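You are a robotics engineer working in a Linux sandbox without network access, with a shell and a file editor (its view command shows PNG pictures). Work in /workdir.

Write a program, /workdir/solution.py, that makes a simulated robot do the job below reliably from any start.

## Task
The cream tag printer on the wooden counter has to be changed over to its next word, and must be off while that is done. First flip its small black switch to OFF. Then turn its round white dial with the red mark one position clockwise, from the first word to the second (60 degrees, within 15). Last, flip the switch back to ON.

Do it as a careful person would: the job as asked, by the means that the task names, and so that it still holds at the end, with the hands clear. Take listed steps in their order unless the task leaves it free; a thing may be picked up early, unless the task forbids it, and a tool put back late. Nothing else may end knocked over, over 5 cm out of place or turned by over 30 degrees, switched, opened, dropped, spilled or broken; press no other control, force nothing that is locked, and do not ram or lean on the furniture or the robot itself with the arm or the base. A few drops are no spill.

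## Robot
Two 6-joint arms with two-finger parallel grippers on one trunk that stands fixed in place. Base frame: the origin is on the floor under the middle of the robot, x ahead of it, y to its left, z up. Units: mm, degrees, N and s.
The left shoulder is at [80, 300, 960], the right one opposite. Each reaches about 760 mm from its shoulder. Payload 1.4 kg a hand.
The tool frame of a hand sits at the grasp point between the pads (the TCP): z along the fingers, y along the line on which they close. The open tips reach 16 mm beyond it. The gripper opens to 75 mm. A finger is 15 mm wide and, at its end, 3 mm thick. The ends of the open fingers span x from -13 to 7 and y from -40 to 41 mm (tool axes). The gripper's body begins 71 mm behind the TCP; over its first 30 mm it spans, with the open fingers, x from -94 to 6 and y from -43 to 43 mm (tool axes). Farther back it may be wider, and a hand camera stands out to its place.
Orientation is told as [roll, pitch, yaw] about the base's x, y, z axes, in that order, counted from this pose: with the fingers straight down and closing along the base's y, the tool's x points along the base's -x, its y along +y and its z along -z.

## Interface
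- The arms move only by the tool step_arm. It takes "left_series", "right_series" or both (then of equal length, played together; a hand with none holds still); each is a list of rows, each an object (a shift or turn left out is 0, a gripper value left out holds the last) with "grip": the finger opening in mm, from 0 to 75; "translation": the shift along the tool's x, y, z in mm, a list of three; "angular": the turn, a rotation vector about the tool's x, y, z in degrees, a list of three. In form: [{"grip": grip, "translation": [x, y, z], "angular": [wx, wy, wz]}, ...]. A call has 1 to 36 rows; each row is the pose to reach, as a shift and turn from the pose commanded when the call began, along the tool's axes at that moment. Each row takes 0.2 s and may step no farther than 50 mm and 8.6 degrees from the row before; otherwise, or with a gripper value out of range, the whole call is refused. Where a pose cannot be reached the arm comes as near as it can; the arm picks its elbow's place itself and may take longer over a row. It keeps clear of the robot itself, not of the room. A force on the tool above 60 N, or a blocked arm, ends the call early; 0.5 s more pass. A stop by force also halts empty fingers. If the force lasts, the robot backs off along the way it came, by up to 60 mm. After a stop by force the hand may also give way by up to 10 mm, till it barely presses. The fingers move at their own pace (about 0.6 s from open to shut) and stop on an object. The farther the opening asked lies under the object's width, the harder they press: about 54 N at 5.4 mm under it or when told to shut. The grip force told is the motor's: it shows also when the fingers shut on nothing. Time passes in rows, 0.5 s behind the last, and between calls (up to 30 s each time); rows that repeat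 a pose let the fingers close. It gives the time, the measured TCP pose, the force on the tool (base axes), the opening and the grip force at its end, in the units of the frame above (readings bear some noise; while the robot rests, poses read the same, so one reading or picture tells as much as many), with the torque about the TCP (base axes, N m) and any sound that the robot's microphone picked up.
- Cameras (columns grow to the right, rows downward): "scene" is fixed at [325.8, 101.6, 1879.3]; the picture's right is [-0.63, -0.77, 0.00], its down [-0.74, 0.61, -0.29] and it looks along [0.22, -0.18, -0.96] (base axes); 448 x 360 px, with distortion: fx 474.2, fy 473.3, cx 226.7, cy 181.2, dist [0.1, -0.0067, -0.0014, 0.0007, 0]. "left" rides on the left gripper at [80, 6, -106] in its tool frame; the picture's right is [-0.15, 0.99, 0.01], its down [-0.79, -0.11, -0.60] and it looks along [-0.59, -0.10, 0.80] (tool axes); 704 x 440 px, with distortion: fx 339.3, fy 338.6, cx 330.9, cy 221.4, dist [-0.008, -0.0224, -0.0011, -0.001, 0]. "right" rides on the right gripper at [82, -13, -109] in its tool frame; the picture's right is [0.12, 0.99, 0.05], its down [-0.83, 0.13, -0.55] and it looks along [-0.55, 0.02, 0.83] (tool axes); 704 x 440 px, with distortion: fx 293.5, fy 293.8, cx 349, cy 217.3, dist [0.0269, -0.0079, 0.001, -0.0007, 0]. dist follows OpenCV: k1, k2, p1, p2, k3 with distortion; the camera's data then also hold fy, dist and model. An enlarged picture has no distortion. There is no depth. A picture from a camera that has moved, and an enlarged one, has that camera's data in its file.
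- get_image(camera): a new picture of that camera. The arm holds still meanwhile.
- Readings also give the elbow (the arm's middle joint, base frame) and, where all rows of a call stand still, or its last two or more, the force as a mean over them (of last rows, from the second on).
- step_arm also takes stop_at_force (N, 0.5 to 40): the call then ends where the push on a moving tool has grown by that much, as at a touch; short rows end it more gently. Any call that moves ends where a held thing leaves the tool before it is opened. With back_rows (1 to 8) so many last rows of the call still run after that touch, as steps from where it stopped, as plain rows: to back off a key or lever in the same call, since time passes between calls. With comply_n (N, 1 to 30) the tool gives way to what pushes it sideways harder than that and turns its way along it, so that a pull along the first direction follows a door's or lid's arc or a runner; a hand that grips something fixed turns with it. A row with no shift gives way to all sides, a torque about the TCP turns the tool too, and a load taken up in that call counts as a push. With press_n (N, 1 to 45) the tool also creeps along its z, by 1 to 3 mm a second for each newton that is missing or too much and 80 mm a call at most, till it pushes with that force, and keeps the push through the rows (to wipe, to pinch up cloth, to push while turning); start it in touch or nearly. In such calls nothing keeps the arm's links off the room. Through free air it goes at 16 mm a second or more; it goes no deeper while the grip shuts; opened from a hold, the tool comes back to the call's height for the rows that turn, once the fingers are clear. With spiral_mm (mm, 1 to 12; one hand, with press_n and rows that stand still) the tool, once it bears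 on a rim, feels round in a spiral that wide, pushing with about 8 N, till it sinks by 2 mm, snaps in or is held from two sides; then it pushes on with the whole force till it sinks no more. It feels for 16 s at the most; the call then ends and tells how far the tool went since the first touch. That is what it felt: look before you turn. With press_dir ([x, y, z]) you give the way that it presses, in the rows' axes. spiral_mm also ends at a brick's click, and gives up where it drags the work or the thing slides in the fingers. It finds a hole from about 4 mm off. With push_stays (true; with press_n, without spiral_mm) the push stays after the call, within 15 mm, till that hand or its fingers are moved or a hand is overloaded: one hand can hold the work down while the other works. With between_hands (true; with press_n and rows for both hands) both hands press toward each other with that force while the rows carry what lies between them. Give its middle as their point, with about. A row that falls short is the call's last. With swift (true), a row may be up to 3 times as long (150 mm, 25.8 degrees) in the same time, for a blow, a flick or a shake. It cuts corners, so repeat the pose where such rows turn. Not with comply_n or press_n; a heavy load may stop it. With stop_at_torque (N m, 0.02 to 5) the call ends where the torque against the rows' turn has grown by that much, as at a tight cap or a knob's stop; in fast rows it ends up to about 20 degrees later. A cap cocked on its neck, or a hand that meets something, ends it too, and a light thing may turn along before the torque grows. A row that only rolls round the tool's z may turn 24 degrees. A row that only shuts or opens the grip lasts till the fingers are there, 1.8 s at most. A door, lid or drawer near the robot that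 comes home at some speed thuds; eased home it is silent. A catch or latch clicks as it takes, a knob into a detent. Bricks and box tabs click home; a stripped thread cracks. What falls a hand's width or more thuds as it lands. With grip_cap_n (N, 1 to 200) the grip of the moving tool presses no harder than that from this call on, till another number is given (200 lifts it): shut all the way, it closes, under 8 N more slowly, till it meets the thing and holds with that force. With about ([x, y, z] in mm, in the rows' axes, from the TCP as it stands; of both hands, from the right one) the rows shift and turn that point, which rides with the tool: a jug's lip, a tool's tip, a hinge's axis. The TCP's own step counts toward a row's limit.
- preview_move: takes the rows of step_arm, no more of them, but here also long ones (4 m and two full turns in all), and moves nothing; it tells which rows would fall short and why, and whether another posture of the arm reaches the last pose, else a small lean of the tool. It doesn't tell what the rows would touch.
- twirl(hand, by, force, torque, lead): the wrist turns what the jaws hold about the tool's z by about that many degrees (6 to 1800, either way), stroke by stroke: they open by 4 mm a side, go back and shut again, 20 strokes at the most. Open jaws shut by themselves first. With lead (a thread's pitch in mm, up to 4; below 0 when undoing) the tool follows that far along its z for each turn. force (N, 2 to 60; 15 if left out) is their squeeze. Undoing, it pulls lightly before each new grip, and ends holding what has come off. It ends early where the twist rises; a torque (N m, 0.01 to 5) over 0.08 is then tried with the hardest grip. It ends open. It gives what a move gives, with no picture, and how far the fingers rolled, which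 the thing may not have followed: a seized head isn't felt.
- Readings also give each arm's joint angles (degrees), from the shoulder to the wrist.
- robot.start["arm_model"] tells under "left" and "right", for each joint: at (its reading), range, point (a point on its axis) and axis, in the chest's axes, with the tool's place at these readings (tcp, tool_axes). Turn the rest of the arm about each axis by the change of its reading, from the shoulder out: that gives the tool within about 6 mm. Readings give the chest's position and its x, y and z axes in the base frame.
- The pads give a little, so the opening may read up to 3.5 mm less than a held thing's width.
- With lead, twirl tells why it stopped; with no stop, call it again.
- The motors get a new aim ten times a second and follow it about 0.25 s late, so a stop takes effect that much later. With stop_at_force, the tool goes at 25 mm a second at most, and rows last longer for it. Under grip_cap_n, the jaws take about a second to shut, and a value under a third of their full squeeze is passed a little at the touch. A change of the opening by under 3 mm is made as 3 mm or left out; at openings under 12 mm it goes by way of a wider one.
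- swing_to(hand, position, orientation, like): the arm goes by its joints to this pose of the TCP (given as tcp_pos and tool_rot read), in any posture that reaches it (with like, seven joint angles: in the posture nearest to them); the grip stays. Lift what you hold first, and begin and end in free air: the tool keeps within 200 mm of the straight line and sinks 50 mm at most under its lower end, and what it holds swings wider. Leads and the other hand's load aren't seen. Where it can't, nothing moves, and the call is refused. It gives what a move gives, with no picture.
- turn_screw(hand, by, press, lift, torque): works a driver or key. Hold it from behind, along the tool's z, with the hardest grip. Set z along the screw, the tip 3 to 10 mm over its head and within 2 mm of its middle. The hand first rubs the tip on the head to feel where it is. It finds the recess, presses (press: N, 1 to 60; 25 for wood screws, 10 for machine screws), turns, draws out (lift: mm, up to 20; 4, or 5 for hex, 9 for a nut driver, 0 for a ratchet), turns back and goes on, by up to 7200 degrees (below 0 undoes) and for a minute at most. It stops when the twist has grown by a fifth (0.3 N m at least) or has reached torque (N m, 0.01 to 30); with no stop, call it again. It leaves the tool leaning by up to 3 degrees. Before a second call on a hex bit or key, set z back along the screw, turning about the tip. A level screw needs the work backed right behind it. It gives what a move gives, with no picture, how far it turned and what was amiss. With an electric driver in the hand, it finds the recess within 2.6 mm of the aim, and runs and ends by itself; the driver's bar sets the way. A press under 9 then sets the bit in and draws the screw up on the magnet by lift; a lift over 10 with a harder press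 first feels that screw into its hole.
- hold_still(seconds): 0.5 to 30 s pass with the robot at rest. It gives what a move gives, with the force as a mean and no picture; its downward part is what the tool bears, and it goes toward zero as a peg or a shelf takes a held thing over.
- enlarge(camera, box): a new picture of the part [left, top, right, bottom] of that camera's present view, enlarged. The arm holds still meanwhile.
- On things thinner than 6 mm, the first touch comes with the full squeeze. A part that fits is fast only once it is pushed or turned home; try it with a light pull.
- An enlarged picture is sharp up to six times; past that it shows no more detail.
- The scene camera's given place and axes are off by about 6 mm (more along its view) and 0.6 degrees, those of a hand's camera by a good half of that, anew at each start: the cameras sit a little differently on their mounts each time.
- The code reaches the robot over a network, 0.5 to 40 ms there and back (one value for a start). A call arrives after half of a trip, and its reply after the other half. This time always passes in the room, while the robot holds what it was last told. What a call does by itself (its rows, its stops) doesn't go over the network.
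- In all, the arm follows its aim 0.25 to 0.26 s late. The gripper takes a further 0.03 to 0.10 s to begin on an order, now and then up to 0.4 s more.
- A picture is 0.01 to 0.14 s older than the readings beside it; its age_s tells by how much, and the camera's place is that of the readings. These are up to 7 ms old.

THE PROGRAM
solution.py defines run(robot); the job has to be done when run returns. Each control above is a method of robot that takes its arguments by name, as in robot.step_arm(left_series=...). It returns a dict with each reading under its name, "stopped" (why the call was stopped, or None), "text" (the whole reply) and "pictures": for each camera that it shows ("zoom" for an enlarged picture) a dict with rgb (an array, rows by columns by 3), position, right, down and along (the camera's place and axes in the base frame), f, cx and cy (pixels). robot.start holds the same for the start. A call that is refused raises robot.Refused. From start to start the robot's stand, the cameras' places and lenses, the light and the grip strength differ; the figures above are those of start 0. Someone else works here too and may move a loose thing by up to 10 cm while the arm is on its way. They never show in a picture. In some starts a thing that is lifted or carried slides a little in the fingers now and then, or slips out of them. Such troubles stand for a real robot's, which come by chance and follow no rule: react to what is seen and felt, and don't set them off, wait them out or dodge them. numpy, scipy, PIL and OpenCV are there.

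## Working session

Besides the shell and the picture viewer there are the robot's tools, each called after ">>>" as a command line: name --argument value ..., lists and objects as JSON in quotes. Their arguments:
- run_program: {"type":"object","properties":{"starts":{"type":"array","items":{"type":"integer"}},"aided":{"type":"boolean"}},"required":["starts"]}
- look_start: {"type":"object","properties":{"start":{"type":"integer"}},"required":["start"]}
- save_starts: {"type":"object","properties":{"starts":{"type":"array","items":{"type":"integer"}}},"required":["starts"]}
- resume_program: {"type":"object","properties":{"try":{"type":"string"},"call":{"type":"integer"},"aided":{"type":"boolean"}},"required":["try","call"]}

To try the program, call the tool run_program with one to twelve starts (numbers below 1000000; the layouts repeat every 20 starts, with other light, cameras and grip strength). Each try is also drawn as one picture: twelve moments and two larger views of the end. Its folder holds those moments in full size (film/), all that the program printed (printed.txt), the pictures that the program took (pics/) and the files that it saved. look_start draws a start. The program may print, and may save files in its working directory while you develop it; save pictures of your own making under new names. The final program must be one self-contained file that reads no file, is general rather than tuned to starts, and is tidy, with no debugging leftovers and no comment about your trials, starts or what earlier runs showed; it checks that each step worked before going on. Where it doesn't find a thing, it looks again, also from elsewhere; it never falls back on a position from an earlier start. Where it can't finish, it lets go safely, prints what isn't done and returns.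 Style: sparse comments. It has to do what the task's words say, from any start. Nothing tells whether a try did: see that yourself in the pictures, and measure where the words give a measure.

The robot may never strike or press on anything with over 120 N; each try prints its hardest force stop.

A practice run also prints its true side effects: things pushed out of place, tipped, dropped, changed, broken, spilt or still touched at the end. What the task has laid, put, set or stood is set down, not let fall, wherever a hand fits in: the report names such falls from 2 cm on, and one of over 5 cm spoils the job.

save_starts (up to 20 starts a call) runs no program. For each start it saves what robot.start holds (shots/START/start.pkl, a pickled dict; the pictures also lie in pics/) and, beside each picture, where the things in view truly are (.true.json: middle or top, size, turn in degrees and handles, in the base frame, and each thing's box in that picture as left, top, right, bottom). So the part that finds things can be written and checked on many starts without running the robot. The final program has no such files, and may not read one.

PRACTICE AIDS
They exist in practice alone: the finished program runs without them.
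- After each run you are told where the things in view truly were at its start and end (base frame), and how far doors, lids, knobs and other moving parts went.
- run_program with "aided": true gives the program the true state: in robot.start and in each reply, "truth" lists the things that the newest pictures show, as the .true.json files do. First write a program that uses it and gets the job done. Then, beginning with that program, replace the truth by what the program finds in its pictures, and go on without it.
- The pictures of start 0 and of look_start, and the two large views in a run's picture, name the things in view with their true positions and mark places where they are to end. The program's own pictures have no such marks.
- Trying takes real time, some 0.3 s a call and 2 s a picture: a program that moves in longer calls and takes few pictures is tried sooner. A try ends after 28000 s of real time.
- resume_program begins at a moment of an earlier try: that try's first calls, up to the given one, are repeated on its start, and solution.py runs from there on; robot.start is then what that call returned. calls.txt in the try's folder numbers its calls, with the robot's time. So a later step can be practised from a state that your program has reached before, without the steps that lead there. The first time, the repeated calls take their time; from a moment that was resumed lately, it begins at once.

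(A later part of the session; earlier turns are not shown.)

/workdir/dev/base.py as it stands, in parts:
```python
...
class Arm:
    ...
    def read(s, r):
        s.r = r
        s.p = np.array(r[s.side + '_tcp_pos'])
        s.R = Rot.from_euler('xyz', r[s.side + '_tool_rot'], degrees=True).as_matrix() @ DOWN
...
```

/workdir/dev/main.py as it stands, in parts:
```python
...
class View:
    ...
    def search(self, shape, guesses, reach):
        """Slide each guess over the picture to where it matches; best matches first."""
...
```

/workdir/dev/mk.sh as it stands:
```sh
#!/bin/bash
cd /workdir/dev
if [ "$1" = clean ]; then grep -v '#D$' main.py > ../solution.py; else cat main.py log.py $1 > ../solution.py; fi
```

>>> run_program --starts '[200,201,202,203,205,206,207,208,209,210]'

```text
start 200: the program ran to its end; ended at 87 s after 75 calls; force stops 0; side effects: none; picture: runs/012_start200/film.png
truly, at the start (base frame, mm): tag printer switch middle [722.0, -69.0, 966.0], turned to 50.0 degrees (shut 0.0, open 50.0); tag printer word dial middle [710.0, 65.0, 986.0], turned to 0.0 degrees (shut 0.0, open 180.0); laundry scale zero button middle [559.0, 204.0, 920.0], slid to -0.0 (shut 0.0, open 3.0); laundry scale middle [648.0, 296.0, 901.0], turned -85.0 degrees; creased tea towel middle [746.0, -360.0, 882.0], its own corners [[597.0, -194.0, 882.0], [624.0, -533.0, 882.0], [886.0, -521.0, 882.0], [859.0, -182.0, 882.0]], 100% lying open; measuring jug middle [601.0, 633.0, 951.0], turned -175.0 degrees; soap drawer middle [671.0, 571.0, 754.0], slid to 0.0 (shut 0.0, open 368.0); tag printer print button middle [725.0, -17.0, 966.0], slid to -0.0 (shut 0.0, open 3.0); tablet drawer middle [716.0, 18.0, 754.0], slid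 to 0.0 (shut 0.0, open 368.0); rag drawer middle [760.0, -535.0, 754.0], slid to -0.0 (shut 0.0, open 368.0)
truly, at the end (base frame, mm): tag printer switch middle [728.0, -70.0, 966.0], turned to 49.7 degrees (shut 0.0, open 50.0); tag printer word dial middle [713.0, 64.0, 986.0], turned to 59.3 degrees (shut 0.0, open 180.0); laundry scale zero button middle [559.0, 204.0, 920.0], slid to -0.0 (shut 0.0, open 3.0); laundry scale middle [648.0, 296.0, 901.0], turned -85.0 degrees; creased tea towel middle [746.0, -360.0, 882.0], its own corners [[597.0, -194.0, 882.0], [624.0, -533.0, 882.0], [886.0, -521.0, 882.0], [859.0, -182.0, 882.0]], 100% lying open; measuring jug middle [601.0, 633.0, 951.0], turned -175.0 degrees; tag printer print button middle [730.0, -18.0, 966.0], slid to -0.0 (shut 0.0, open 3.0); water still switch middle [741.0, 630.0, 919.0], turned to -0.0 degrees (shut 0.0, open 50.0)
truly, parts that move: tag printer switch turns from 0 (shut) to 50 (open) degrees: 50 at the start, 0 to 50 on the way, 49.7 at the end; tag printer word dial turns from 0 (shut) to 180 (open) degrees: 0 at the start, 0 to 59.3 on the way, 59.3 at the end; laundry scale zero button slides from 0 (shut) to 3 (open) mm: -0 at the start, -0 to -0 on the way, -0 at the end; soap drawer slides from 0 (shut) to 368 (open) mm: 0 at the start, 0 to 0 on the way, 0 at the end; tag printer print button slides from 0 (shut) to 3 (open) mm: -0 at the start, -0 to -0 on the way, -0 at the end; tablet drawer slides from 0 (shut) to 368 (open) mm: 0 at the start, 0 to 0 on the way, 0 at the end; rag drawer slides from 0 (shut) to 368 (open) mm: -0 at the start, -0 to -0 on the way, -0 at the end; water still switch turns from 0 (shut) to 50 (open) degrees: -0 at the start, -0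 to -0 on the way, -0 at the end
Done: switch to OFF.
Done: dial to the second word.
Done: switch back to ON.

start 201: the program ran to its end; ended at 87 s after 75 calls; force stops 0; side effects: none; picture: runs/012_start201/film.png
truly, at the start (base frame, mm): tag printer switch middle [743.0, -85.0, 959.0], turned to 50.0 degrees (shut 0.0, open 50.0); tag printer word dial middle [748.0, 50.0, 979.0], turned to 0.0 degrees (shut 0.0, open 180.0); laundry scale zero button middle [615.0, 206.0, 913.0], slid to -0.0 (shut 0.0, open 3.0); laundry scale middle [716.0, 286.0, 894.0], turned -93.0 degrees; creased tea towel middle [731.0, -376.0, 875.0], its own corners [[604.0, -193.0, 875.0], [587.0, -533.0, 875.0], [849.0, -554.0, 875.0], [865.0, -214.0, 875.0]], 100% lying open; rag drawer middle [722.0, -552.0, 747.0], slid to -0.0 (shut 0.0, open 368.0); tag printer print button middle [753.0, -34.0, 959.0], slid to -0.0 (shut 0.0, open 3.0)
truly, at the end (base frame, mm): tag printer switch middle [747.0, -87.0, 959.0], turned to 49.8 degrees (shut 0.0, open 50.0); tag printer word dial middle [750.0, 48.0, 979.0], turned to 59.2 degrees (shut 0.0, open 180.0); laundry scale zero button middle [615.0, 206.0, 913.0], slid to -0.0 (shut 0.0, open 3.0); laundry scale middle [716.0, 286.0, 894.0], turned -93.0 degrees; creased tea towel middle [731.0, -376.0, 875.0], its own corners [[604.0, -193.0, 875.0], [587.0, -533.0, 875.0], [849.0, -554.0, 875.0], [865.0, -214.0, 875.0]], 100% lying open; tag printer print button middle [756.0, -35.0, 959.0], slid to -0.0 (shut 0.0, open 3.0); rag drawer middle [722.0, -552.0, 747.0], slid to -0.0 (shut 0.0, open 368.0)
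truly, parts that move: tag printer switch turns from 0 (shut) to 50 (open) degrees: 50 at the start, 0 to 50 on the way, 49.8 at the end; tag printer word dial turns from 0 (shut) to 180 (open) degrees: 0 at the start, 0 to 59.2 on the way, 59.2 at the end; laundry scale zero button slides from 0 (shut) to 3 (open) mm: -0 at the start, -0 to -0 on the way, -0 at the end; rag drawer slides from 0 (shut) to 368 (open) mm: -0 at the start, -0 to -0 on the way, -0 at the end; tag printer print button slides from 0 (shut) to 3 (open) mm: -0 at the start, -0 to -0 on the way, -0 at the end; tablet drawer slides from 0 (shut) to 368 (open) mm: 0 at the start, 0 to 0 on the way, 0 at the end
Done: switch to OFF.
Done: dial to the second word.
Done: switch back to ON.

start 202: the program ran to its end; ended at 98 s after 88 calls; force stops 0; side effects: none; picture: runs/012_start202/film.png
truly, at the start (base frame, mm): tag printer switch middle [701.0, -90.0, 963.0], turned to 50.0 degrees (shut 0.0, open 50.0); tag printer word dial middle [714.0, 44.0, 983.0], turned to 0.0 degrees (shut 0.0, open 180.0); laundry scale zero button middle [591.0, 209.0, 916.0], slid to -0.0 (shut 0.0, open 3.0); creased tea towel middle [669.0, -380.0, 878.0], its own corners [[554.0, -189.0, 879.0], [516.0, -527.0, 879.0], [776.0, -564.0, 879.0], [814.0, -226.0, 879.0]], 100% lying open; laundry scale middle [697.0, 282.0, 898.0], turned -96.0 degrees; rag drawer middle [650.0, -555.0, 751.0], slid to -0.0 (shut 0.0, open 368.0); tag printer print button middle [714.0, -39.0, 963.0], slid to -0.0 (shut 0.0, open 3.0); measuring jug middle [714.0, 623.0, 948.0], turned 174.0 degrees
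truly, at the end (base frame, mm): tag printer switch middle [704.0, -92.0, 963.0], turned to 49.8 degrees (shut 0.0, open 50.0); tag printer word dial middle [715.0, 43.0, 983.0], turned to 57.3 degrees (shut 0.0, open 180.0); laundry scale zero button middle [591.0, 209.0, 916.0], slid to -0.0 (shut 0.0, open 3.0); creased tea towel middle [669.0, -380.0, 878.0], its own corners [[554.0, -189.0, 879.0], [516.0, -527.0, 879.0], [776.0, -564.0, 879.0], [814.0, -226.0, 879.0]], 100% lying open; laundry scale middle [697.0, 282.0, 898.0], turned -96.0 degrees; measuring jug middle [714.0, 623.0, 948.0], turned 174.0 degrees; tag printer print button middle [716.0, -41.0, 963.0], slid to -0.0 (shut 0.0, open 3.0); rag drawer middle [650.0, -555.0, 751.0], slid to -0.0 (shut 0.0, open 368.0)
truly, parts that move: tag printer switch turns from 0 (shut) to 50 (open) degrees: 50 at the start, 0 to 50 on the way, 49.8 at the end; tag printer word dial turns from 0 (shut) to 180 (open) degrees: 0 at the start, 0 to 57.3 on the way, 57.3 at the end; laundry scale zero button slides from 0 (shut) to 3 (open) mm: -0 at the start, -0 to -0 on the way, -0 at the end; rag drawer slides from 0 (shut) to 368 (open) mm: -0 at the start, -0 to -0 on the way, -0 at the end; tag printer print button slides from 0 (shut) to 3 (open) mm: -0 at the start, -0 to -0 on the way, -0 at the end; tablet drawer slides from 0 (shut) to 368 (open) mm: 0 at the start, 0 to 0 on the way, 0 at the end
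Done: switch to OFF.
Done: dial to the second word.
Done: switch back to ON.

start 203: the program ran to its end; ended at 87 s after 75 calls; force stops 0; side effects: none; picture: runs/012_start203/film.png
truly, at the start (base frame, mm): tag printer switch middle [695.0, -71.0, 969.0], turned to 50.0 degrees (shut 0.0, open 50.0); tag printer word dial middle [692.0, 64.0, 989.0], turned to 0.0 degrees (shut 0.0, open 180.0); laundry scale zero button middle [550.0, 212.0, 923.0], slid to -0.0 (shut 0.0, open 3.0); laundry scale middle [646.0, 298.0, 904.0], turned -89.0 degrees; creased tea towel middle [699.0, -363.0, 885.0], its own corners [[562.0, -187.0, 885.0], [565.0, -527.0, 885.0], [827.0, -533.0, 885.0], [824.0, -193.0, 885.0]], 100% lying open; rag drawer middle [701.0, -539.0, 757.0], slid to -0.0 (shut 0.0, open 368.0); soap drawer middle [688.0, 571.0, 757.0], slid to 0.0 (shut 0.0, open 368.0); tag printer print button middle [701.0, -19.0, 969.0], slid to -0.0 (shut 0.0, open 3.0); tablet drawer middle [694.0, 16.0, 757.0], slid to 0.0 (shut 0.0, open 368.0)
truly, at the end (base frame, mm): tag printer switch middle [699.0, -71.0, 969.0], turned to 50.0 degrees (shut 0.0, open 50.0); tag printer word dial middle [695.0, 64.0, 989.0], turned to 59.3 degrees (shut 0.0, open 180.0); laundry scale zero button middle [550.0, 212.0, 923.0], slid to -0.0 (shut 0.0, open 3.0); laundry scale middle [646.0, 298.0, 904.0], turned -89.0 degrees; creased tea towel middle [699.0, -363.0, 885.0], its own corners [[562.0, -187.0, 885.0], [565.0, -527.0, 885.0], [827.0, -533.0, 885.0], [824.0, -193.0, 885.0]], 100% lying open; tag printer print button middle [705.0, -19.0, 969.0], slid to -0.0 (shut 0.0, open 3.0); rag drawer middle [701.0, -539.0, 757.0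], slid to -0.0 (shut 0.0, open 368.0)
truly, parts that move: tag printer switch turns from 0 (shut) to 50 (open) degrees: 50 at the start, 0 to 50 on the way, 50 at the end; tag printer word dial turns from 0 (shut) to 180 (open) degrees: 0 at the start, 0 to 59.3 on the way, 59.3 at the end; laundry scale zero button slides from 0 (shut) to 3 (open) mm: -0 at the start, -0 to -0 on the way, -0 at the end; rag drawer slides from 0 (shut) to 368 (open) mm: -0 at the start, -0 to -0 on the way, -0 at the end; soap drawer slides from 0 (shut) to 368 (open) mm: 0 at the start, 0 to 0 on the way, 0 at the end; tag printer print button slides from 0 (shut) to 3 (open) mm: -0 at the start, -0 to -0 on the way, -0 at the end; tablet drawer slides from 0 (shut) to 368 (open) mm: 0 at the start, 0 to 0 on the way, 0 at the end
Done: switch to OFF.
Done: dial to the second word.
Done: switch back to ON.

start 205: the program ran to its end; ended at 89 s after 75 calls; force stops 0; side effects: none; picture: runs/012_start205/film.png
truly, at the start (base frame, mm): tag printer switch middle [698.0, -62.0, 961.0], turned to 50.0 degrees (shut 0.0, open 50.0); tag printer word dial middle [690.0, 73.0, 981.0], turned to 0.0 degrees (shut 0.0, open 180.0); laundry scale zero button middle [542.0, 215.0, 914.0], slid to -0.0 (shut 0.0, open 3.0); laundry scale middle [634.0, 305.0, 896.0], turned -87.0 degrees; creased tea towel middle [715.0, -353.0, 876.0], its own corners [[570.0, -184.0, 877.0], [588.0, -523.0, 877.0], [850.0, -518.0, 877.0], [832.0, -178.0, 877.0]], 100% lying open; soap drawer middle [664.0, 579.0, 749.0], slid to 0.0 (shut 0.0, open 368.0); rag drawer middle [724.0, -529.0, 749.0], slid to -0.0 (shut 0.0, open 368.0); tablet drawer middle [694.0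, 25.0, 749.0], slid to 0.0 (shut 0.0, open 368.0); tag printer print button middle [703.0, -10.0, 961.0], slid to -0.0 (shut 0.0, open 3.0)
truly, at the end (base frame, mm): tag printer switch middle [704.0, -64.0, 961.0], turned to 49.8 degrees (shut 0.0, open 50.0); tag printer word dial middle [692.0, 71.0, 981.0], turned to 59.4 degrees (shut 0.0, open 180.0); laundry scale zero button middle [542.0, 215.0, 914.0], slid to -0.0 (shut 0.0, open 3.0); laundry scale middle [634.0, 305.0, 896.0], turned -87.0 degrees; creased tea towel middle [715.0, -353.0, 876.0], its own corners [[570.0, -184.0, 877.0], [588.0, -523.0, 877.0], [850.0, -518.0, 877.0], [832.0, -178.0, 877.0]], 100% lying open; tag printer print button middle [707.0, -11.0, 961.0], slid to -0.0 (shut 0.0, open 3.0); tag printer middle [746.0, 20.0, 967.0], turned -85.0 degrees; distilled water jug middle [854.0, 509.0, 937.0], turned 3.0 degrees
truly, parts that move: tag printer switch turns from 0 (shut) to 50 (open) degrees: 50 at the start, 0 to 50 on the way, 49.8 at the end; tag printer word dial turns from 0 (shut) to 180 (open) degrees: 0 at the start, 0 to 59.4 on the way, 59.4 at the end; laundry scale zero button slides from 0 (shut) to 3 (open) mm: -0 at the start, -0 to -0 on the way, -0 at the end; soap drawer slides from 0 (shut) to 368 (open) mm: 0 at the start, 0 to 0 on the way, 0 at the end; rag drawer slides from 0 (shut) to 368 (open) mm: -0 at the start, -0 to -0 on the way, -0 at the end; tablet drawer slides from 0 (shut) to 368 (open) mm: 0 at the start, 0 to 0 on the way, 0 at the end; tag printer print button slides from 0 (shut) to 3 (open) mm: -0 at the start, -0 to -0 on the way, -0 at the end
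Done: switch to OFF.
Done: dial to the second word.
Done: switch back to ON.

start 206: the program ran to its end; ended at 88 s after 75 calls; force stops 0; side effects: none; picture: runs/012_start206/film.png
truly, at the start (base frame, mm): tag printer switch middle [710.0, -15.0, 966.0], turned to 50.0 degrees (shut 0.0, open 50.0); tag printer word dial middle [695.0, 119.0, 986.0], turned to 0.0 degrees (shut 0.0, open 180.0); laundry scale zero button middle [540.0, 254.0, 919.0], slid to -0.0 (shut 0.0, open 3.0); laundry scale middle [628.0, 348.0, 901.0], turned -84.0 degrees; creased tea towel middle [740.0, -305.0, 881.0], its own corners [[588.0, -143.0, 881.0], [622.0, -481.0, 881.0], [884.0, -463.0, 881.0], [849.0, -124.0, 881.0]], 100% lying open; tablet drawer middle [701.0, 72.0, 754.0], slid to 0.0 (shut 0.0, open 368.0); tag printer print button middle [712.0, 37.0, 966.0], slid to -0.0 (shut 0.0, open 3.0); measuring jug middle [573.0, 684.0, 953.0], turned -174.0 degrees; rag drawer middle [758.0, -480.0, 754.0], slid to -0.0 (shut 0.0, open 368.0); soap drawer middle [644.0, 624.0, 754.0], slid to 0.0 (shut 0.0, open 368.0)
truly, at the end (base frame, mm): tag printer switch middle [714.0, -16.0, 966.0], turned to 50.0 degrees (shut 0.0, open 50.0); tag printer word dial middle [696.0, 118.0, 986.0], turned to 59.3 degrees (shut 0.0, open 180.0); laundry scale zero button middle [540.0, 254.0, 919.0], slid to -0.0 (shut 0.0, open 3.0); laundry scale middle [628.0, 348.0, 901.0], turned -84.0 degrees; creased tea towel middle [740.0, -305.0, 881.0], its own corners [[588.0, -143.0, 881.0], [622.0, -481.0, 881.0], [884.0, -463.0, 881.0], [849.0, -124.0, 881.0]], 100% lying open; measuring jug middle [573.0, 684.0, 953.0], turned -174.0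 degrees; tag printer print button middle [715.0, 36.0, 966.0], slid to -0.0 (shut 0.0, open 3.0); tag printer middle [752.0, 69.0, 972.0], turned -83.0 degrees; rag drawer middle [758.0, -480.0, 754.0], slid to -0.0 (shut 0.0, open 368.0)
truly, parts that move: tag printer switch turns from 0 (shut) to 50 (open) degrees: 50 at the start, 0 to 50 on the way, 50 at the end; tag printer word dial turns from 0 (shut) to 180 (open) degrees: 0 at the start, 0 to 59.3 on the way, 59.3 at the end; laundry scale zero button slides from 0 (shut) to 3 (open) mm: -0 at the start, -0 to -0 on the way, -0 at the end; tablet drawer slides from 0 (shut) to 368 (open) mm: 0 at the start, 0 to 0 on the way, 0 at the end; tag printer print button slides from 0 (shut) to 3 (open) mm: -0 at the start, -0 to -0 on the way, -0 at the end; rag drawer slides from 0 (shut) to 368 (open) mm: -0 at the start, -0 to -0 on the way, -0 at the end; soap drawer slides from 0 (shut) to 368 (open) mm: 0 at the start, 0 to 0 on the way, 0 at the end
Done: switch to OFF.
Done: dial to the second word.
Done: switch back to ON.

start 207: the program ran to its end; ended at 91 s after 75 calls; force stops 0; side effects: none; picture: runs/012_start207/film.png
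truly, at the start (base frame, mm): tag printer switch middle [703.0, -60.0, 963.0], turned to 50.0 degrees (shut 0.0, open 50.0); tag printer word dial middle [711.0, 75.0, 983.0], turned to 0.0 degrees (shut 0.0, open 180.0); laundry scale zero button middle [580.0, 234.0, 917.0], slid to -0.0 (shut 0.0, open 3.0); laundry scale middle [683.0, 313.0, 898.0], turned -94.0 degrees; creased tea towel middle [685.0, -350.0, 879.0], its own corners [[562.0, -165.0, 879.0], [540.0, -504.0, 879.0], [800.0, -530.0, 879.0], [823.0, -190.0, 879.0]], 100% lying open; rag drawer middle [674.0, -526.0, 751.0], slid to -0.0 (shut 0.0, open 368.0); tablet drawer middle [709.0, 28.0, 751.0], slid to 0.0 (shut 0.0, open 368.0); tag printer print button middle [714.0, -8.0, 963.0], slid to -0.0 (shut 0.0, open 3.0)
truly, at the end (base frame, mm): tag printer switch middle [706.0, -60.0, 963.0], turned to 50.0 degrees (shut 0.0, open 50.0); tag printer word dial middle [713.0, 75.0, 983.0], turned to 59.3 degrees (shut 0.0, open 180.0); laundry scale zero button middle [580.0, 234.0, 917.0], slid to -0.0 (shut 0.0, open 3.0); creased tea towel middle [685.0, -350.0, 879.0], its own corners [[562.0, -165.0, 879.0], [540.0, -504.0, 879.0], [800.0, -530.0, 879.0], [823.0, -190.0, 879.0]], 100% lying open; laundry scale middle [683.0, 313.0, 898.0], turned -94.0 degrees; rag drawer middle [674.0, -526.0, 751.0], slid to -0.0 (shut 0.0, open 368.0); tag printer print button middle [716.0, -8.0, 963.0], slid to -0.0 (shut 0.0, open 3.0)
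truly, parts that move: tag printer switch turns from 0 (shut) to 50 (open) degrees: 50 at the start, 0 to 50 on the way, 50 at the end; tag printer word dial turns from 0 (shut) to 180 (open) degrees: 0 at the start, 0 to 59.3 on the way, 59.3 at the end; laundry scale zero button slides from 0 (shut) to 3 (open) mm: -0 at the start, -0 to -0 on the way, -0 at the end; rag drawer slides from 0 (shut) to 368 (open) mm: -0 at the start, -0 to -0 on the way, -0 at the end; tablet drawer slides from 0 (shut) to 368 (open) mm: 0 at the start, 0 to 0 on the way, 0 at the end; tag printer print button slides from 0 (shut) to 3 (open) mm: -0 at the start, -0 to -0 on the way, -0 at the end
Done: switch to OFF.
Done: dial to the second word.
Done: switch back to ON.

start 208: the program ran to its end; ended at 88 s after 75 calls; force stops 0; side effects: none; picture: runs/012_start208/film.png
truly, at the start (base frame, mm): tag printer switch middle [715.0, -71.0, 967.0], turned to 50.0 degrees (shut 0.0, open 50.0); tag printer word dial middle [719.0, 64.0, 987.0], turned to 0.0 degrees (shut 0.0, open 180.0); laundry scale zero button middle [586.0, 220.0, 920.0], slid to -0.0 (shut 0.0, open 3.0); laundry scale middle [686.0, 301.0, 902.0], turned -92.0 degrees; creased tea towel middle [703.0, -362.0, 883.0], its own corners [[576.0, -179.0, 883.0], [560.0, -519.0, 883.0], [822.0, -539.0, 883.0], [837.0, -199.0, 883.0]], 100% lying open; rag drawer middle [695.0, -538.0, 755.0], slid to -0.0 (shut 0.0, open 368.0); tag printer print button middle [724.0, -19.0, 967.0], slid to -0.0 (shut 0.0, open 3.0); tablet drawer middle [719.0, 17.0, 755.0], slid to 0.0 (shut 0.0, open 368.0)
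truly, at the end (base frame, mm): tag printer switch middle [719.0, -72.0, 967.0], turned to 49.9 degrees (shut 0.0, open 50.0); tag printer word dial middle [722.0, 63.0, 987.0], turned to 59.3 degrees (shut 0.0, open 180.0); laundry scale zero button middle [586.0, 220.0, 920.0], slid to -0.0 (shut 0.0, open 3.0); laundry scale middle [686.0, 301.0, 902.0], turned -92.0 degrees; creased tea towel middle [703.0, -362.0, 883.0], its own corners [[576.0, -179.0, 883.0], [560.0, -519.0, 883.0], [822.0, -539.0, 883.0], [837.0, -199.0, 883.0]], 100% lying open; tag printer print button middle [728.0, -20.0, 967.0], slid to -0.0 (shut 0.0, open 3.0); rag drawer middle [695.0, -538.0, 755.0], slid to -0.0 (shut 0.0, open 368.0)
truly, parts that move: tag printer switch turns from 0 (shut) to 50 (open) degrees: 50 at the start, 0 to 50 on the way, 49.9 at the end; tag printer word dial turns from 0 (shut) to 180 (open) degrees: 0 at the start, 0 to 59.3 on the way, 59.3 at the end; laundry scale zero button slides from 0 (shut) to 3 (open) mm: -0 at the start, -0 to -0 on the way, -0 at the end; rag drawer slides from 0 (shut) to 368 (open) mm: -0 at the start, -0 to -0 on the way, -0 at the end; tag printer print button slides from 0 (shut) to 3 (open) mm: -0 at the start, -0 to -0 on the way, -0 at the end; tablet drawer slides from 0 (shut) to 368 (open) mm: 0 at the start, 0 to 0 on the way, 0 at the end
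Done: switch to OFF.
Done: dial to the second word.
Done: switch back to ON.

start 209: the program ran to its end; ended at 89 s after 75 calls; force stops 0; side effects: none; picture: runs/012_start209/film.png
truly, at the start (base frame, mm): tag printer switch middle [700.0, -33.0, 972.0], turned to 50.0 degrees (shut 0.0, open 50.0); tag printer word dial middle [693.0, 102.0, 992.0], turned to 0.0 degrees (shut 0.0, open 180.0); laundry scale zero button middle [548.0, 247.0, 926.0], slid to -0.0 (shut 0.0, open 3.0); laundry scale middle [641.0, 335.0, 907.0], turned -88.0 degrees; creased tea towel middle [711.0, -324.0, 888.0], its own corners [[570.0, -152.0, 888.0], [582.0, -492.0, 888.0], [844.0, -491.0, 888.0], [832.0, -151.0, 888.0]], 100% lying open; rag drawer middle [718.0, -500.0, 760.0], slid to -0.0 (shut 0.0, open 368.0); tablet drawer middle [697.0, 55.0, 760.0], slid to 0.0 (shut 0.0, open 368.0); tag printer print button middle [705.0, 19.0, 972.0], slid to -0.0 (shut 0.0, open 3.0); soap drawer middle [676.0, 609.0, 760.0], slid to 0.0 (shut 0.0, open 368.0)
truly, at the end (base frame, mm): tag printer switch middle [701.0, -33.0, 972.0], turned to 49.9 degrees (shut 0.0, open 50.0); tag printer word dial middle [695.0, 102.0, 992.0], turned to 59.3 degrees (shut 0.0, open 180.0); laundry scale zero button middle [548.0, 247.0, 926.0], slid to -0.0 (shut 0.0, open 3.0); laundry scale middle [641.0, 335.0, 907.0], turned -88.0 degrees; creased tea towel middle [711.0, -324.0, 888.0], its own corners [[570.0, -152.0, 888.0], [582.0, -492.0, 888.0], [844.0, -491.0, 888.0], [832.0, -151.0, 888.0]], 100% lying open; measuring jug middle [608.0, 674.0, 959.0], turned -178.0 degrees; tag printer print button middle [707.0, 19.0, 972.0], slid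 to -0.0 (shut 0.0, open 3.0); rag drawer middle [718.0, -500.0, 760.0], slid to -0.0 (shut 0.0, open 368.0); tag printer middle [746.0, 49.0, 978.0], turned -88.0 degrees
truly, parts that move: tag printer switch turns from 0 (shut) to 50 (open) degrees: 50 at the start, 0 to 50 on the way, 49.9 at the end; tag printer word dial turns from 0 (shut) to 180 (open) degrees: 0 at the start, 0 to 59.3 on the way, 59.3 at the end; laundry scale zero button slides from 0 (shut) to 3 (open) mm: -0 at the start, -0 to -0 on the way, -0 at the end; rag drawer slides from 0 (shut) to 368 (open) mm: -0 at the start, -0 to -0 on the way, -0 at the end; tablet drawer slides from 0 (shut) to 368 (open) mm: 0 at the start, 0 to 0 on the way, 0 at the end; tag printer print button slides from 0 (shut) to 3 (open) mm: -0 at the start, -0 to -0 on the way, -0 at the end; soap drawer slides from 0 (shut) to 368 (open) mm: 0 at the start, 0 to 0 on the way, 0 at the end
Done: switch to OFF.
Done: dial to the second word.
Done: switch back to ON.

start 210: the program ran to its end; ended at 90 s after 75 calls; force stops 0; side effects: none; picture: runs/012_start210/film.png
truly, at the start (base frame, mm): tag printer switch middle [668.0, -32.0, 957.0], turned to 50.0 degrees (shut 0.0, open 50.0); tag printer word dial middle [658.0, 103.0, 977.0], turned to 0.0 degrees (shut 0.0, open 180.0); laundry scale zero button middle [507.0, 243.0, 910.0], slid to -0.0 (shut 0.0, open 3.0); laundry scale middle [598.0, 334.0, 892.0], turned -86.0 degrees; creased tea towel middle [689.0, -322.0, 873.0], its own corners [[542.0, -155.0, 873.0], [565.0, -494.0, 873.0], [827.0, -485.0, 873.0], [804.0, -146.0, 873.0]], 100% lying open; tablet drawer middle [663.0, 56.0, 745.0], slid to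 0.0 (shut 0.0, open 368.0); rag drawer middle [701.0, -498.0, 745.0], slid to -0.0 (shut 0.0, open 368.0); tag printer print button middle [672.0, 21.0, 957.0], slid to -0.0 (shut 0.0, open 3.0); measuring jug middle [555.0, 672.0, 942.0], turned -176.0 degrees; soap drawer middle [624.0, 609.0, 745.0], slid to 0.0 (shut 0.0, open 368.0); tag printer middle [711.0, 51.0, 963.0], turned -86.0 degrees
truly, at the end (base frame, mm): tag printer switch middle [672.0, -33.0, 957.0], turned to 50.0 degrees (shut 0.0, open 50.0); tag printer word dial middle [659.0, 102.0, 977.0], turned to 59.4 degrees (shut 0.0, open 180.0); laundry scale zero button middle [507.0, 243.0, 910.0], slid to -0.0 (shut 0.0, open 3.0); laundry scale middle [598.0, 334.0, 892.0], turned -86.0 degrees; creased tea towel middle [689.0, -322.0, 873.0], its own corners [[542.0, -155.0, 873.0], [565.0, -494.0, 873.0], [827.0, -485.0, 873.0], [804.0, -146.0, 873.0]], 100% lying open; measuring jug middle [555.0, 672.0, 942.0], turned -176.0 degrees; tag printer print button middle [675.0, 20.0, 957.0], slid to -0.0 (shut 0.0, open 3.0); tag printer middle [713.0, 51.0, 963.0], turned -85.0 degrees; rag drawer middle [701.0, -498.0, 745.0], slid to -0.0 (shut 0.0, open 368.0); water still switch middle [695.0, 667.0, 910.0], turned to -0.0 degrees (shut 0.0, open 50.0); distilled water jug middle [815.0, 542.0, 937.0], turned 4.0 degrees; soap drawer middle [624.0, 609.0, 745.0], slid to 0.0 (shut 0.0, open 368.0); tablet drawer middle [663.0, 56.0, 745.0], slid to 0.0 (shut 0.0, open 368.0)
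truly, parts that move: tag printer switch turns from 0 (shut) to 50 (open) degrees: 50 at the start, 0 to 50 on the way, 50 at the end; tag printer word dial turns from 0 (shut) to 180 (open) degrees: 0 at the start, 0 to 59.4 on the way, 59.4 at the end; laundry scale zero button slides from 0 (shut) to 3 (open) mm: -0 at the start, -0 to -0 on the way, -0 at the end; tablet drawer slides from 0 (shut) to 368 (open) mm: 0 at the start, 0 to 0 on the way, 0 at the end; rag drawer slides from 0 (shut) to 368 (open) mm: -0 at the start, -0 to -0 on the way, -0 at the end; tag printer print button slides from 0 (shut) to 3 (open) mm: -0 at the start, -0 to -0 on the way, -0 at the end; soap drawer slides from 0 (shut) to 368 (open) mm: 0 at the start, 0 to 0 on the way, 0 at the end; water still switch turns from 0 (shut) to 50 (open) degrees: -0 at the start, -0 to -0 on the way, -0 at the end
Done: switch to OFF.
Done: dial to the second word.
Done: switch back to ON.
```

```bash
cd /workdir && cat > dev/margins.py <<'EOF'
import sys,glob,re,numpy as np
np.set_printoptions(suppress=True,precision=2,linewidth=200)
for pat in sys.argv[1:]:
  for f in sorted(glob.glob(f'/workdir/runs/{pat}*/trace.txt')):
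    L=open(f).read().split('\n')
    sh=[];lm=[];on=[];off=[];dial=[];none=0;w=[];clicks=0;slopes=[]
    side=None
    for l in L:
        m=re.match(r'\s*([\d.]+) ([lr]) cmd',l)
        if m:
            side=m[2]; ww=float(re.search(r' w ([\d.-]+)',l)[1])
            if ww<38 and (not w or abs(w[-1]-ww)>1): w.append(ww)
            clicks+= 'click' in l
        if 'LOOK none' in l: none+=1; continue
        m=re.search(r'LOOK ([\d.]+).*lever (\S+) (\S+) word (\S+) (\S+) dial (\S+)',l)
        if m:
            sh.append(float(m[1]))
            if side=='r':
                lm.append(float(m[3])); slopes.append(m[2])
                (on if m[4]=='True' else off).append(float(m[5]))
            if m[6]!='None': dial.append(float(m[6]))
            elif side=='l': dial.append(np.nan)
    sc=[float(l.split()[-1]) for l in L if l.startswith('scene')]
    print(f.split('/')[-2],'scene',sc,'fit',min(sh),'none',none,'lever',min(lm),sorted(set(slopes)),'ink on',max(on,default=0),'off',min(off,default=0),'dial',np.array(dial)[[0,-2,-1]] if len(dial)>2 else dial,'w',w,'clicks',clicks)
EOF
python dev/margins.py 011 012; cut -c1-190 runs/012_start202/trace.txt | sed -n 30,85p
```

```text
011_start104 scene [0.84, 0.83, 0.85] fit 0.83 none 0 lever 0.76 ['-25', '-30', '20', '25'] ink on 0.59 off 0.91 dial [ 0.4  0.3 58.2] w [7.8, 30.4, 7.6] clicks 2
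011_start114 scene [0.77, 0.81, 0.82] fit 0.81 none 0 lever 0.74 ['-25', '-30', '25'] ink on 0.52 off 0.95 dial [-0.3 -0.2 60. ] w [7.6, 30.6, 7.9] clicks 3
011_start117 scene [0.86, 0.83, 0.85] fit 0.82 none 0 lever 0.7 ['-25', '-30', '20', '25'] ink on 0.64 off 0.93 dial [ 0.8 -0.1 59.4] w [8.0, 30.4, 8.0] clicks 3
011_start118 scene [0.87, 0.85, 0.86] fit 0.83 none 0 lever 0.72 ['-25', '-30', '20', '25'] ink on 0.56 off 0.93 dial [ 0.8  0.1 60.4] w [7.7, 30.4, 7.7] clicks 3
011_start133 scene [0.85, 0.84, 0.85] fit 0.81 none 0 lever 0.74 ['-25', '-30', '20', '25'] ink on 0.59 off 0.92 dial [-0.4  0.9 57.6] w [7.8, 30.4, 7.8] clicks 2
011_start139 scene [0.88, 0.88, 0.88] fit 0.79 none 0 lever 0.71 ['-25', '-30', '20', '25'] ink on 0.64 off 0.94 dial [ 1.1 -0.  59.1] w [7.8, 30.7, 7.8] clicks 3
012_start200 scene [0.69, 0.84, 0.82] fit 0.81 none 0 lever 0.81 ['-25', '-30', '25'] ink on 0.65 off 0.96 dial [ 0.3  0.8 59.5] w [7.8, 30.5, 7.8] clicks 3
012_start201 scene [0.82, 0.83, 0.83] fit 0.79 none 0 lever 0.74 ['-25', '-30', '20', '25'] ink on 0.52 off 0.94 dial [ 0.2  0.2 58.5] w [7.8, 30.5, 7.8] clicks 3
012_start202 scene [0.88, 0.87, 0.87] fit 0.81 none 0 lever 0.74 ['-25', '-30', '20', '25'] ink on 0.6 off 0.94 dial [-0.3  1.  57.7] w [7.7, 31.0, 7.7] clicks 2
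012_start203 scene [0.86, 0.85, 0.83] fit 0.81 none 0 lever 0.73 ['-25', '-30', '25'] ink on 0.54 off 0.89 dial [ 0.9 -0.1 58.9] w [7.8, 30.8, 7.8] clicks 3
012_start205 scene [0.88, 0.84, 0.81] fit 0.81 none 0 lever 0.78 ['-25', '-30', '25'] ink on 0.55 off 0.95 dial [-0.1 -0.1 59.2] w [7.8, 30.7, 7.8] clicks 3
012_start206 scene [0.9, 0.89, 0.9] fit 0.83 none 0 lever 0.73 ['-25', '-30', '25'] ink on 0.5 off 0.94 dial [ 1.3  0.1 59.5] w [7.8, 30.7, 7.8] clicks 3
012_start207 scene [0.9, 0.88, 0.9] fit 0.76 none 0 lever 0.73 ['-25', '-30', '20', '25'] ink on 0.53 off 0.93 dial [ 0.2  0.1 59. ] w [7.7, 30.6, 7.7] clicks 3
012_start208 scene [0.88, 0.86, 0.88] fit 0.83 none 0 lever 0.79 ['-25', '-30', '25'] ink on 0.54 off 0.92 dial [ 0.   0.6 59.9] w [7.8, 30.4, 7.8] clicks 3
012_start209 scene [0.85, 0.84, 0.85] fit 0.81 none 0 lever 0.8 ['-25', '-30', '25'] ink on 0.68 off 0.92 dial [ 0.3  1.3 59. ] w [7.8, 30.6, 7.8] clicks 3
012_start210 scene [0.89, 0.85, 0.85] fit 0.78 none 0 lever 0.7 ['-25', '-30', '20', '25'] ink on 0.61 off 0.96 dial [ 0.7  0.2 59. ] w [7.6, 30.4, 7.6] clicks 3
 32.8 l cmd [  -0.2    0.8 -120. ] at [ 396.5  300.5 1002.7] lag [0.7 0.3 2.4] 0.4 F [-7.5, 0.4, -3.6] Mx -0.03 dip  w 75.1 j6 -0.4 
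 36.9 l cmd [-59.9  30.7 -39.7] at [ 457.7  332.1 1046.7] lag [-0.5 -1.3 -1.6] 0.5 F [-1.0, 1.9, 3.1] Mx 0.02 dip  w 75.1 j6 89.6 
 39.8 l cmd [326.3  36.1 -57.9] at [-10.2 137.3 155.3] lag [ 0.2 -2.2 -2.3] 0.5 F [-5.8, 4.1, 2.5] Mx 0.07 dip -2.1 w 75.1 j6 101.9 
      LOOK 0.81 at [-14.9 133.3 158.8] jump [-4.6 -3.9  3.5] [-0.6 -1.4 -0.5] lever -25 0.84 word False 0.98 dial -0.3
 42.0 l cmd [-41.7 -28.4 -57.5] at [-54.2 106.  100. ] lag [-0.5 -3.2 -2.3] 0.6 F [-5.1, 2.1, 1.8] Mx 0.01 dip -1.9 w 75.1 j6 102.9 
      LOOK 0.86 at [-52.1 105.1 101.9] jump [ 2.2 -0.9  2. ] [ 0.  -0.   0.1] lever None 0 word None 0.0 dial 1.7
 43.0 l cmd [ -2.9  -0.  -21.9] at [-54.9 107.9  79.7] lag [-0.6 -6.1 -2. ] 0.8 F [-5.4, 1.2, 2.3] Mx -0.01 dip -2.1 w 75.1 j6 102.9 
 43.9 l cmd [ -0.1  -2.9 -14.7] at [-54.8 105.   64.4] lag [-0.8 -6.  -1.4] 0.8 F [-7.5, 2.1, 1.6] Mx 0.01 dip -1.9 w 75.1 j6 103.0 
 44.7 l cmd [ -0.2   0.  -11.4] at [-54.5 104.7  53.5] lag [-1.3 -5.8 -1.9] 0.6 F [-8.6, 3.0, 3.1] Mx 0.03 dip -1.6 w 75.1 j6 103.0 
      LOOK 0.86 at [-55.7 104.7  53.6] jump [-1.2 -0.1  0.1] [ 0.1 -0.4 -0.1] lever None 0 word None 0.0 dial 1.2
 45.5 l cmd [ 0.7  0.4 -8.6] at [-54.4 105.4  45.9] lag [-1.8 -6.2 -2.8] 0.9 F [-7.1, 2.3, 1.3] Mx -0.03 dip -2.0 w 75.1 j6 103.0 
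      LOOK 0.87 at [-54.4 104.8  45.8] jump [ 0.  -0.6 -0.1] [-0.  -0.1 -0. ] lever None 0 word None 0.0 dial 1.2
 46.7 l cmd [ -0.5   0.2 -10.5] at [-53.9 105.   35.8] lag [-2.9 -6.2 -3.3] 1.0 F [-9.4, 2.7, 3.9] Mx 0.03 dip -1.8 w 75.1 j6 103.1 
 47.8 l cmd [ -1.    0.1 -10.2] at [-55.5 105.1  25.1] lag [-2.4 -6.3 -2.7] 1.0 F [-6.9, 0.7, 1.9] Mx 0.02 dip -2.0 w 75.1 j6 103.0 
 48.8 l cmd [ 0.6 -0.1 -9.1] at [-55.3 104.3  14.8] lag [-2.1 -5.6 -1.5] 0.7 F [-5.4, -0.2, 1.3] Mx -0.04 dip -1.6 w 75.1 j6 103.0 
      LOOK 0.89 at [-55.8 103.7  15.5] jump [-0.6 -0.6  0.7] [ 0.  -0.3  0. ] lever None 0 word None 0.0 dial 1.0
 51.8 l cmd [0. 0. 0.] at [-56.8 105.3  14.3] lag [-1.1 -7.1 -0.4] 0.9 F [-3.7, 1.5, 1.1] Mx -0.08 dip -1.8 w 31.0 j6 103.1 
 54.7 l cmd [ 2.  -0.8 -0.5] at [-54.5 106.3  15.1] lag [-2.2 -6.7 -1.2] 2.3 F [-7.9, 3.1, -0.5] Mx -0.13 dip 5.0 w 30.6 j6 46.7 
 55.4 l cmd [1.9 6.6 4.4] at [-54.5 107.3  15.4] lag [ 0.1 -0.9  2.7] 0.6 F [7.8, -3.5, 0.2] Mx 0.09 dip 4.4 w 30.6 j6 46.7 
 57.2 l cmd [-0.  0. -0.] at [-55.6 106.6  15.3] lag [ 1.1 -0.2  2.8] 0.5 F [-0.4, -0.2, -0.2] Mx 0.01 dip 4.5 w 66.6 j6 46.7 
 58.7 l cmd [-1.1 16.3 45.3] at [-56.6 111.5  62.6] lag [1.  9.9 1.2] 1.5 F [8.8, -3.1, -1.2] Mx 0.01 dip 6.0 w 66.6 j6 46.7 
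      LOOK 0.83 at [-57.6 111.6  61.3] jump [-1.   0.1 -1.3] [-0.1  0.6  0.2] lever None 0 word False 0.98 dial 57.7
 60.7 l cmd [-0.6 38.  74.8] at [-59.1 152.4 135.5] lag [1.4 4.1 3.2] 0.3 F [4.4, -0.8, -3.9] Mx -0.04 dip 6.2 w 66.6 j6 46.9 
 63.5 l cmd [-153.6 -172.6  196.5] at [-324.4  162.5  283.5] lag [1.5 2.7 4.1] 0.7 F [3.7, -0.4, -0.8] Mx 0.01 dip 1.1 w 74.5 j6 89.8 
scene [724.6  43.  979.5] 0.87
 67.2 r cmd [-307.2  -30.   -97.9] at [ 32.2 140.3 144.8] lag [-2.3 -5.1 -0.8] 1.0 F [-4.7, -3.5, 0.8] Mx 0.09 dip -0.5 w 74.9 j6 90.3 
      LOOK 0.91 at [ 30.7 138.5 152.5] jump [-1.5 -1.8  7.7] [-0.  -3.7  0.7] lever -30 0.77 word False 0.94 dial None
 69.7 r cmd [ 47.9 -58.1 -63.4] at [77.5 76.3 92.8] lag [ 0.5 -1.6 -2.8] 0.3 F [-4.8, -1.4, 2.6] Mx -0.02 dip 0.6 w 49.9 j6 90.0 
      LOOK 0.91 at [70.9 76.9 91.5] jump [-6.6  0.6 -1.3] [-0.3 -0.2 -0.1] lever -30 0.8 word False 0.99 dial None
 71.0 r cmd [  9.2   3.2 -20.5] at [79.4 79.6 71.6] lag [ 1.  -1.2 -3.3] 0.5 F [-4.6, -2.0, 3.1] Mx -0.05 dip -0.2 w 49.9 j6 90.2 
 71.9 r cmd [  0.7   0.5 -15.5] at [81.  83.3 55.7] lag [-0.  -4.4 -3. ] 0.6 F [-4.7, -1.3, 0.8] Mx 0.02 dip -0.4 w 49.9 j6 90.6 
 72.8 r cmd [ -0.9  -3.3 -11.7] at [78.4 80.5 43.1] lag [ 1.6 -4.9 -2.1] 0.6 F [-2.4, -0.1, 2.2] Mx -0.02 dip -0.0 w 49.9 j6 90.6 
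      LOOK 0.9 at [75.2 80.5 42.8] jump [-3.2 -0.  -0.3] [-0.4  0.  -0.2] lever -25 0.77 word False 0.99 dial None
 73.6 r cmd [ 4.8 -0.6 -6.8] at [81.5 76.6 36.2] lag [ 0.1 -1.6 -2.2] 0.2 F [-2.8, -0.6, 2.1] Mx -0.02 dip 0.4 w 49.9 j6 90.6 
      LOOK 0.85 at [81.4 75.7 35.8] jump [-0.1 -0.9 -0.4] [0.4 0.3 0.2] lever -30 0.79 word False 0.99 dial None
 74.5 r cmd [-1.6  4.3  0.2] at [80.  76.7 35.6] lag [-0.   1.6 -1.9] 0.4 F [-5.1, -2.5, 0.9] Mx 0.03 dip 0.0 w 49.9 j6 90.3 
 75.2 r cmd [-0.1  3.3  0.3] at [80.4 76.6 35. ] lag [-0.4  5.  -0.9] 0.5 F [-2.5, -1.0, -0.5] Mx 0.03 dip 0.2 w 49.9 j6 90.3 
 75.9 r cmd [-0.4  3.4  0.9] at [80.8 77.  35.1] lag [-1.1  8.  -0. ] 0.6 F [1.8, 0.8, -1.5] Mx -0.01 dip 0.2 w 49.9 j6 90.4 
 76.6 r cmd [-0.7  3.   0.8] at [80.4 76.6 35.3] lag [-1.4 11.3  0.7] 1.0 F [1.1, 0.7, -3.0] Mx -0.01 dip 0.4 w 49.9 j6 90.5 
 77.4 r cmd [-0.3  3.3  0.7] at [79.7 82.8 35.4] lag [-1.   8.4  1.4] 0.9 F [3.4, 1.3, -3.2] Mx 0.03 dip -0.1 w 49.9 j6 90.5 
 78.1 r cmd [ 0.4 -2.8  0.7] at [80.2 81.7 35.6] lag [-1.2  6.7  1.7] 1.0 F [3.8, 1.5, -2.6] Mx -0.02 dip 0.0 w 49.9 j6 90.5 
      LOOK 0.94 at [82.5 81.2 34.3] jump [ 2.3 -0.5 -1.3] [-0.3 -0.5 -0.1] lever -30 0.77 word False 0.99 dial None
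 79.1 r cmd [-2.3 -1.3 -8. ] at [80.2 93.8 28.6] lag [-1.5 -6.8 -0.6] 0.5 F [-4.2, -1.9, 3.5] Mx 0.0 dip -1.1 w 49.9 j6 90.5 
 80.4 r cmd [  0.  -13.8 -11.7] at [78.  80.1 18.9] lag [ 0.5 -6.8 -2.8] 0.6 F [-5.2, -1.7, 1.5] Mx 0.06 dip -0.2 w 49.9 j6 90.3 
 81.8 r cmd [  2.   -0.1 -11.9] at [79.3 78.8  6. ] lag [ 1.1 -5.6 -1.8] 0.6 F [-2.5, 0.8, -0.5] Mx 0.07 dip 0.1 w 49.9 j6 90.3 
      LOOK 0.83 at [74.6 78.7  7.7] jump [-4.7 -0.1  1.7] [0.4 0.3 0.1] lever -25 0.79 word False 0.98 dial None
 82.8 r cmd [ 5.3  1.4 -0.7] at [77.6 78.5  6.5] lag [ 3.4 -4.  -1.3] 0.8 F [-0.3, 0.2, 0.2] Mx 0.0 dip -0.2 w 49.9 j6 90.4 
 83.5 r cmd [2.3 1.6 0.5] at [80.8 74.9  5.4] lag [2.7 1.  0.2] 0.3 F [5.0, 2.8, -2.3] Mx -0.01 dip 0.5 w 49.9 j6 90.4 
 84.5 r cmd [-0.8  5.   1.5] at [80.6 73.2  6.1] lag [2.1 7.6 1.2] 0.8 F [4.3, 1.5, -1.6] Mx -0.03 dip 0.8 w 49.9 j6 90.4 
 85.5 r cmd [-0.7  6.6  0.9] at [80.4 77.8  7.9] lag [1.8 9.8 0.4] 1.0 F [7.8, 3.8, -5.2] Mx -0.04 dip 0.2 w 49.9 j6 90.4 
 86.2 r cmd [-0.4  2.2 -0.9] at [80.8 78.5  7.3] lag [ 1.  11.2  0. ] 1.2 F [1.5, 0.7, -2.2] Mx -0.01 dip 0.1 w 49.9 j6 90.4 
      LOOK 0.84 at [81.4 77.6  6.9] jump [ 0.6 -0.9 -0.4] [-0.1  0.   0.1] lever -25 0.78 word False 0.98 dial None
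 87.0 r cmd [ -0.6 -11.2   3.3] at [79.4 73.7  9.1] lag [2.  3.7 0.8] 0.5 F [4.5, 2.0, 0.0] Mx -0.08 dip 0.6 w 49.9 j6 90.4 
 88.6 r cmd [-0.  0. -0.] at [80.6 79.7  8.6] lag [ 0.8 -1.9  1.3] 0.9 F [2.1, 1.3, -1.2] Mx 0.08 dip -0.6 w 7.7 j6 90.4 
 90.1 r cmd [-0.5  5.1 -1.9] at [81.2 81.2  8.7] lag [ 0.2 -1.4  1.1] 1.6 F [-3.5, -2.2, -0.9] Mx 0.12 dip 11.5 w 7.7 j6 96.0 
 90.8 r cmd [-0.2  1.3  2. ] at [80.7 81.5  9.2] lag [ 0.5 -0.3  2.5] 0.2 F [8.5, 3.1, 0.3] Mx -0.09 dip 11.3 w 7.7 j6 96.1 
```

```bash
cd /workdir/dev && cat > x_lookout.py <<'EOF'

# fault injection: the scene picture is blank in steps 1 and 2; in step 3 the printer is believed 100 mm off
_run = run
_find = find_printer
_n = [0]
def find_printer(hand):
    _n[0] += 1
    if _n[0] <= 2:
        get = hand.robot.get_image
        class Blind:
            def __getattr__(s, k): return getattr(_robot[0], k)
            def get_image(s, camera):
                r = get(camera=camera)
                if camera == 'scene': r['pictures']['scene']['rgb'] = np.full_like(r['pictures']['scene']['rgb'], 90)
                return r
        hand.robot = Blind()
        try: return _find(hand)
        finally: hand.robot = _robot[0]
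    p = _find(hand)
    if _n[0] == 3:
        a = np.random.default_rng(int(abs(p[0, 3] * 1000))).uniform(0, 2 * np.pi)
        p[:2, 3] += 100 * np.array([np.cos(a), np.sin(a)])
        print('offset angle', np.degrees(a))
    return p
_robot = [None]
def run(robot):
    _robot[0] = robot
    _run(robot)
EOF
./mk.sh x_lookout.py
```

```text
(no output)
```

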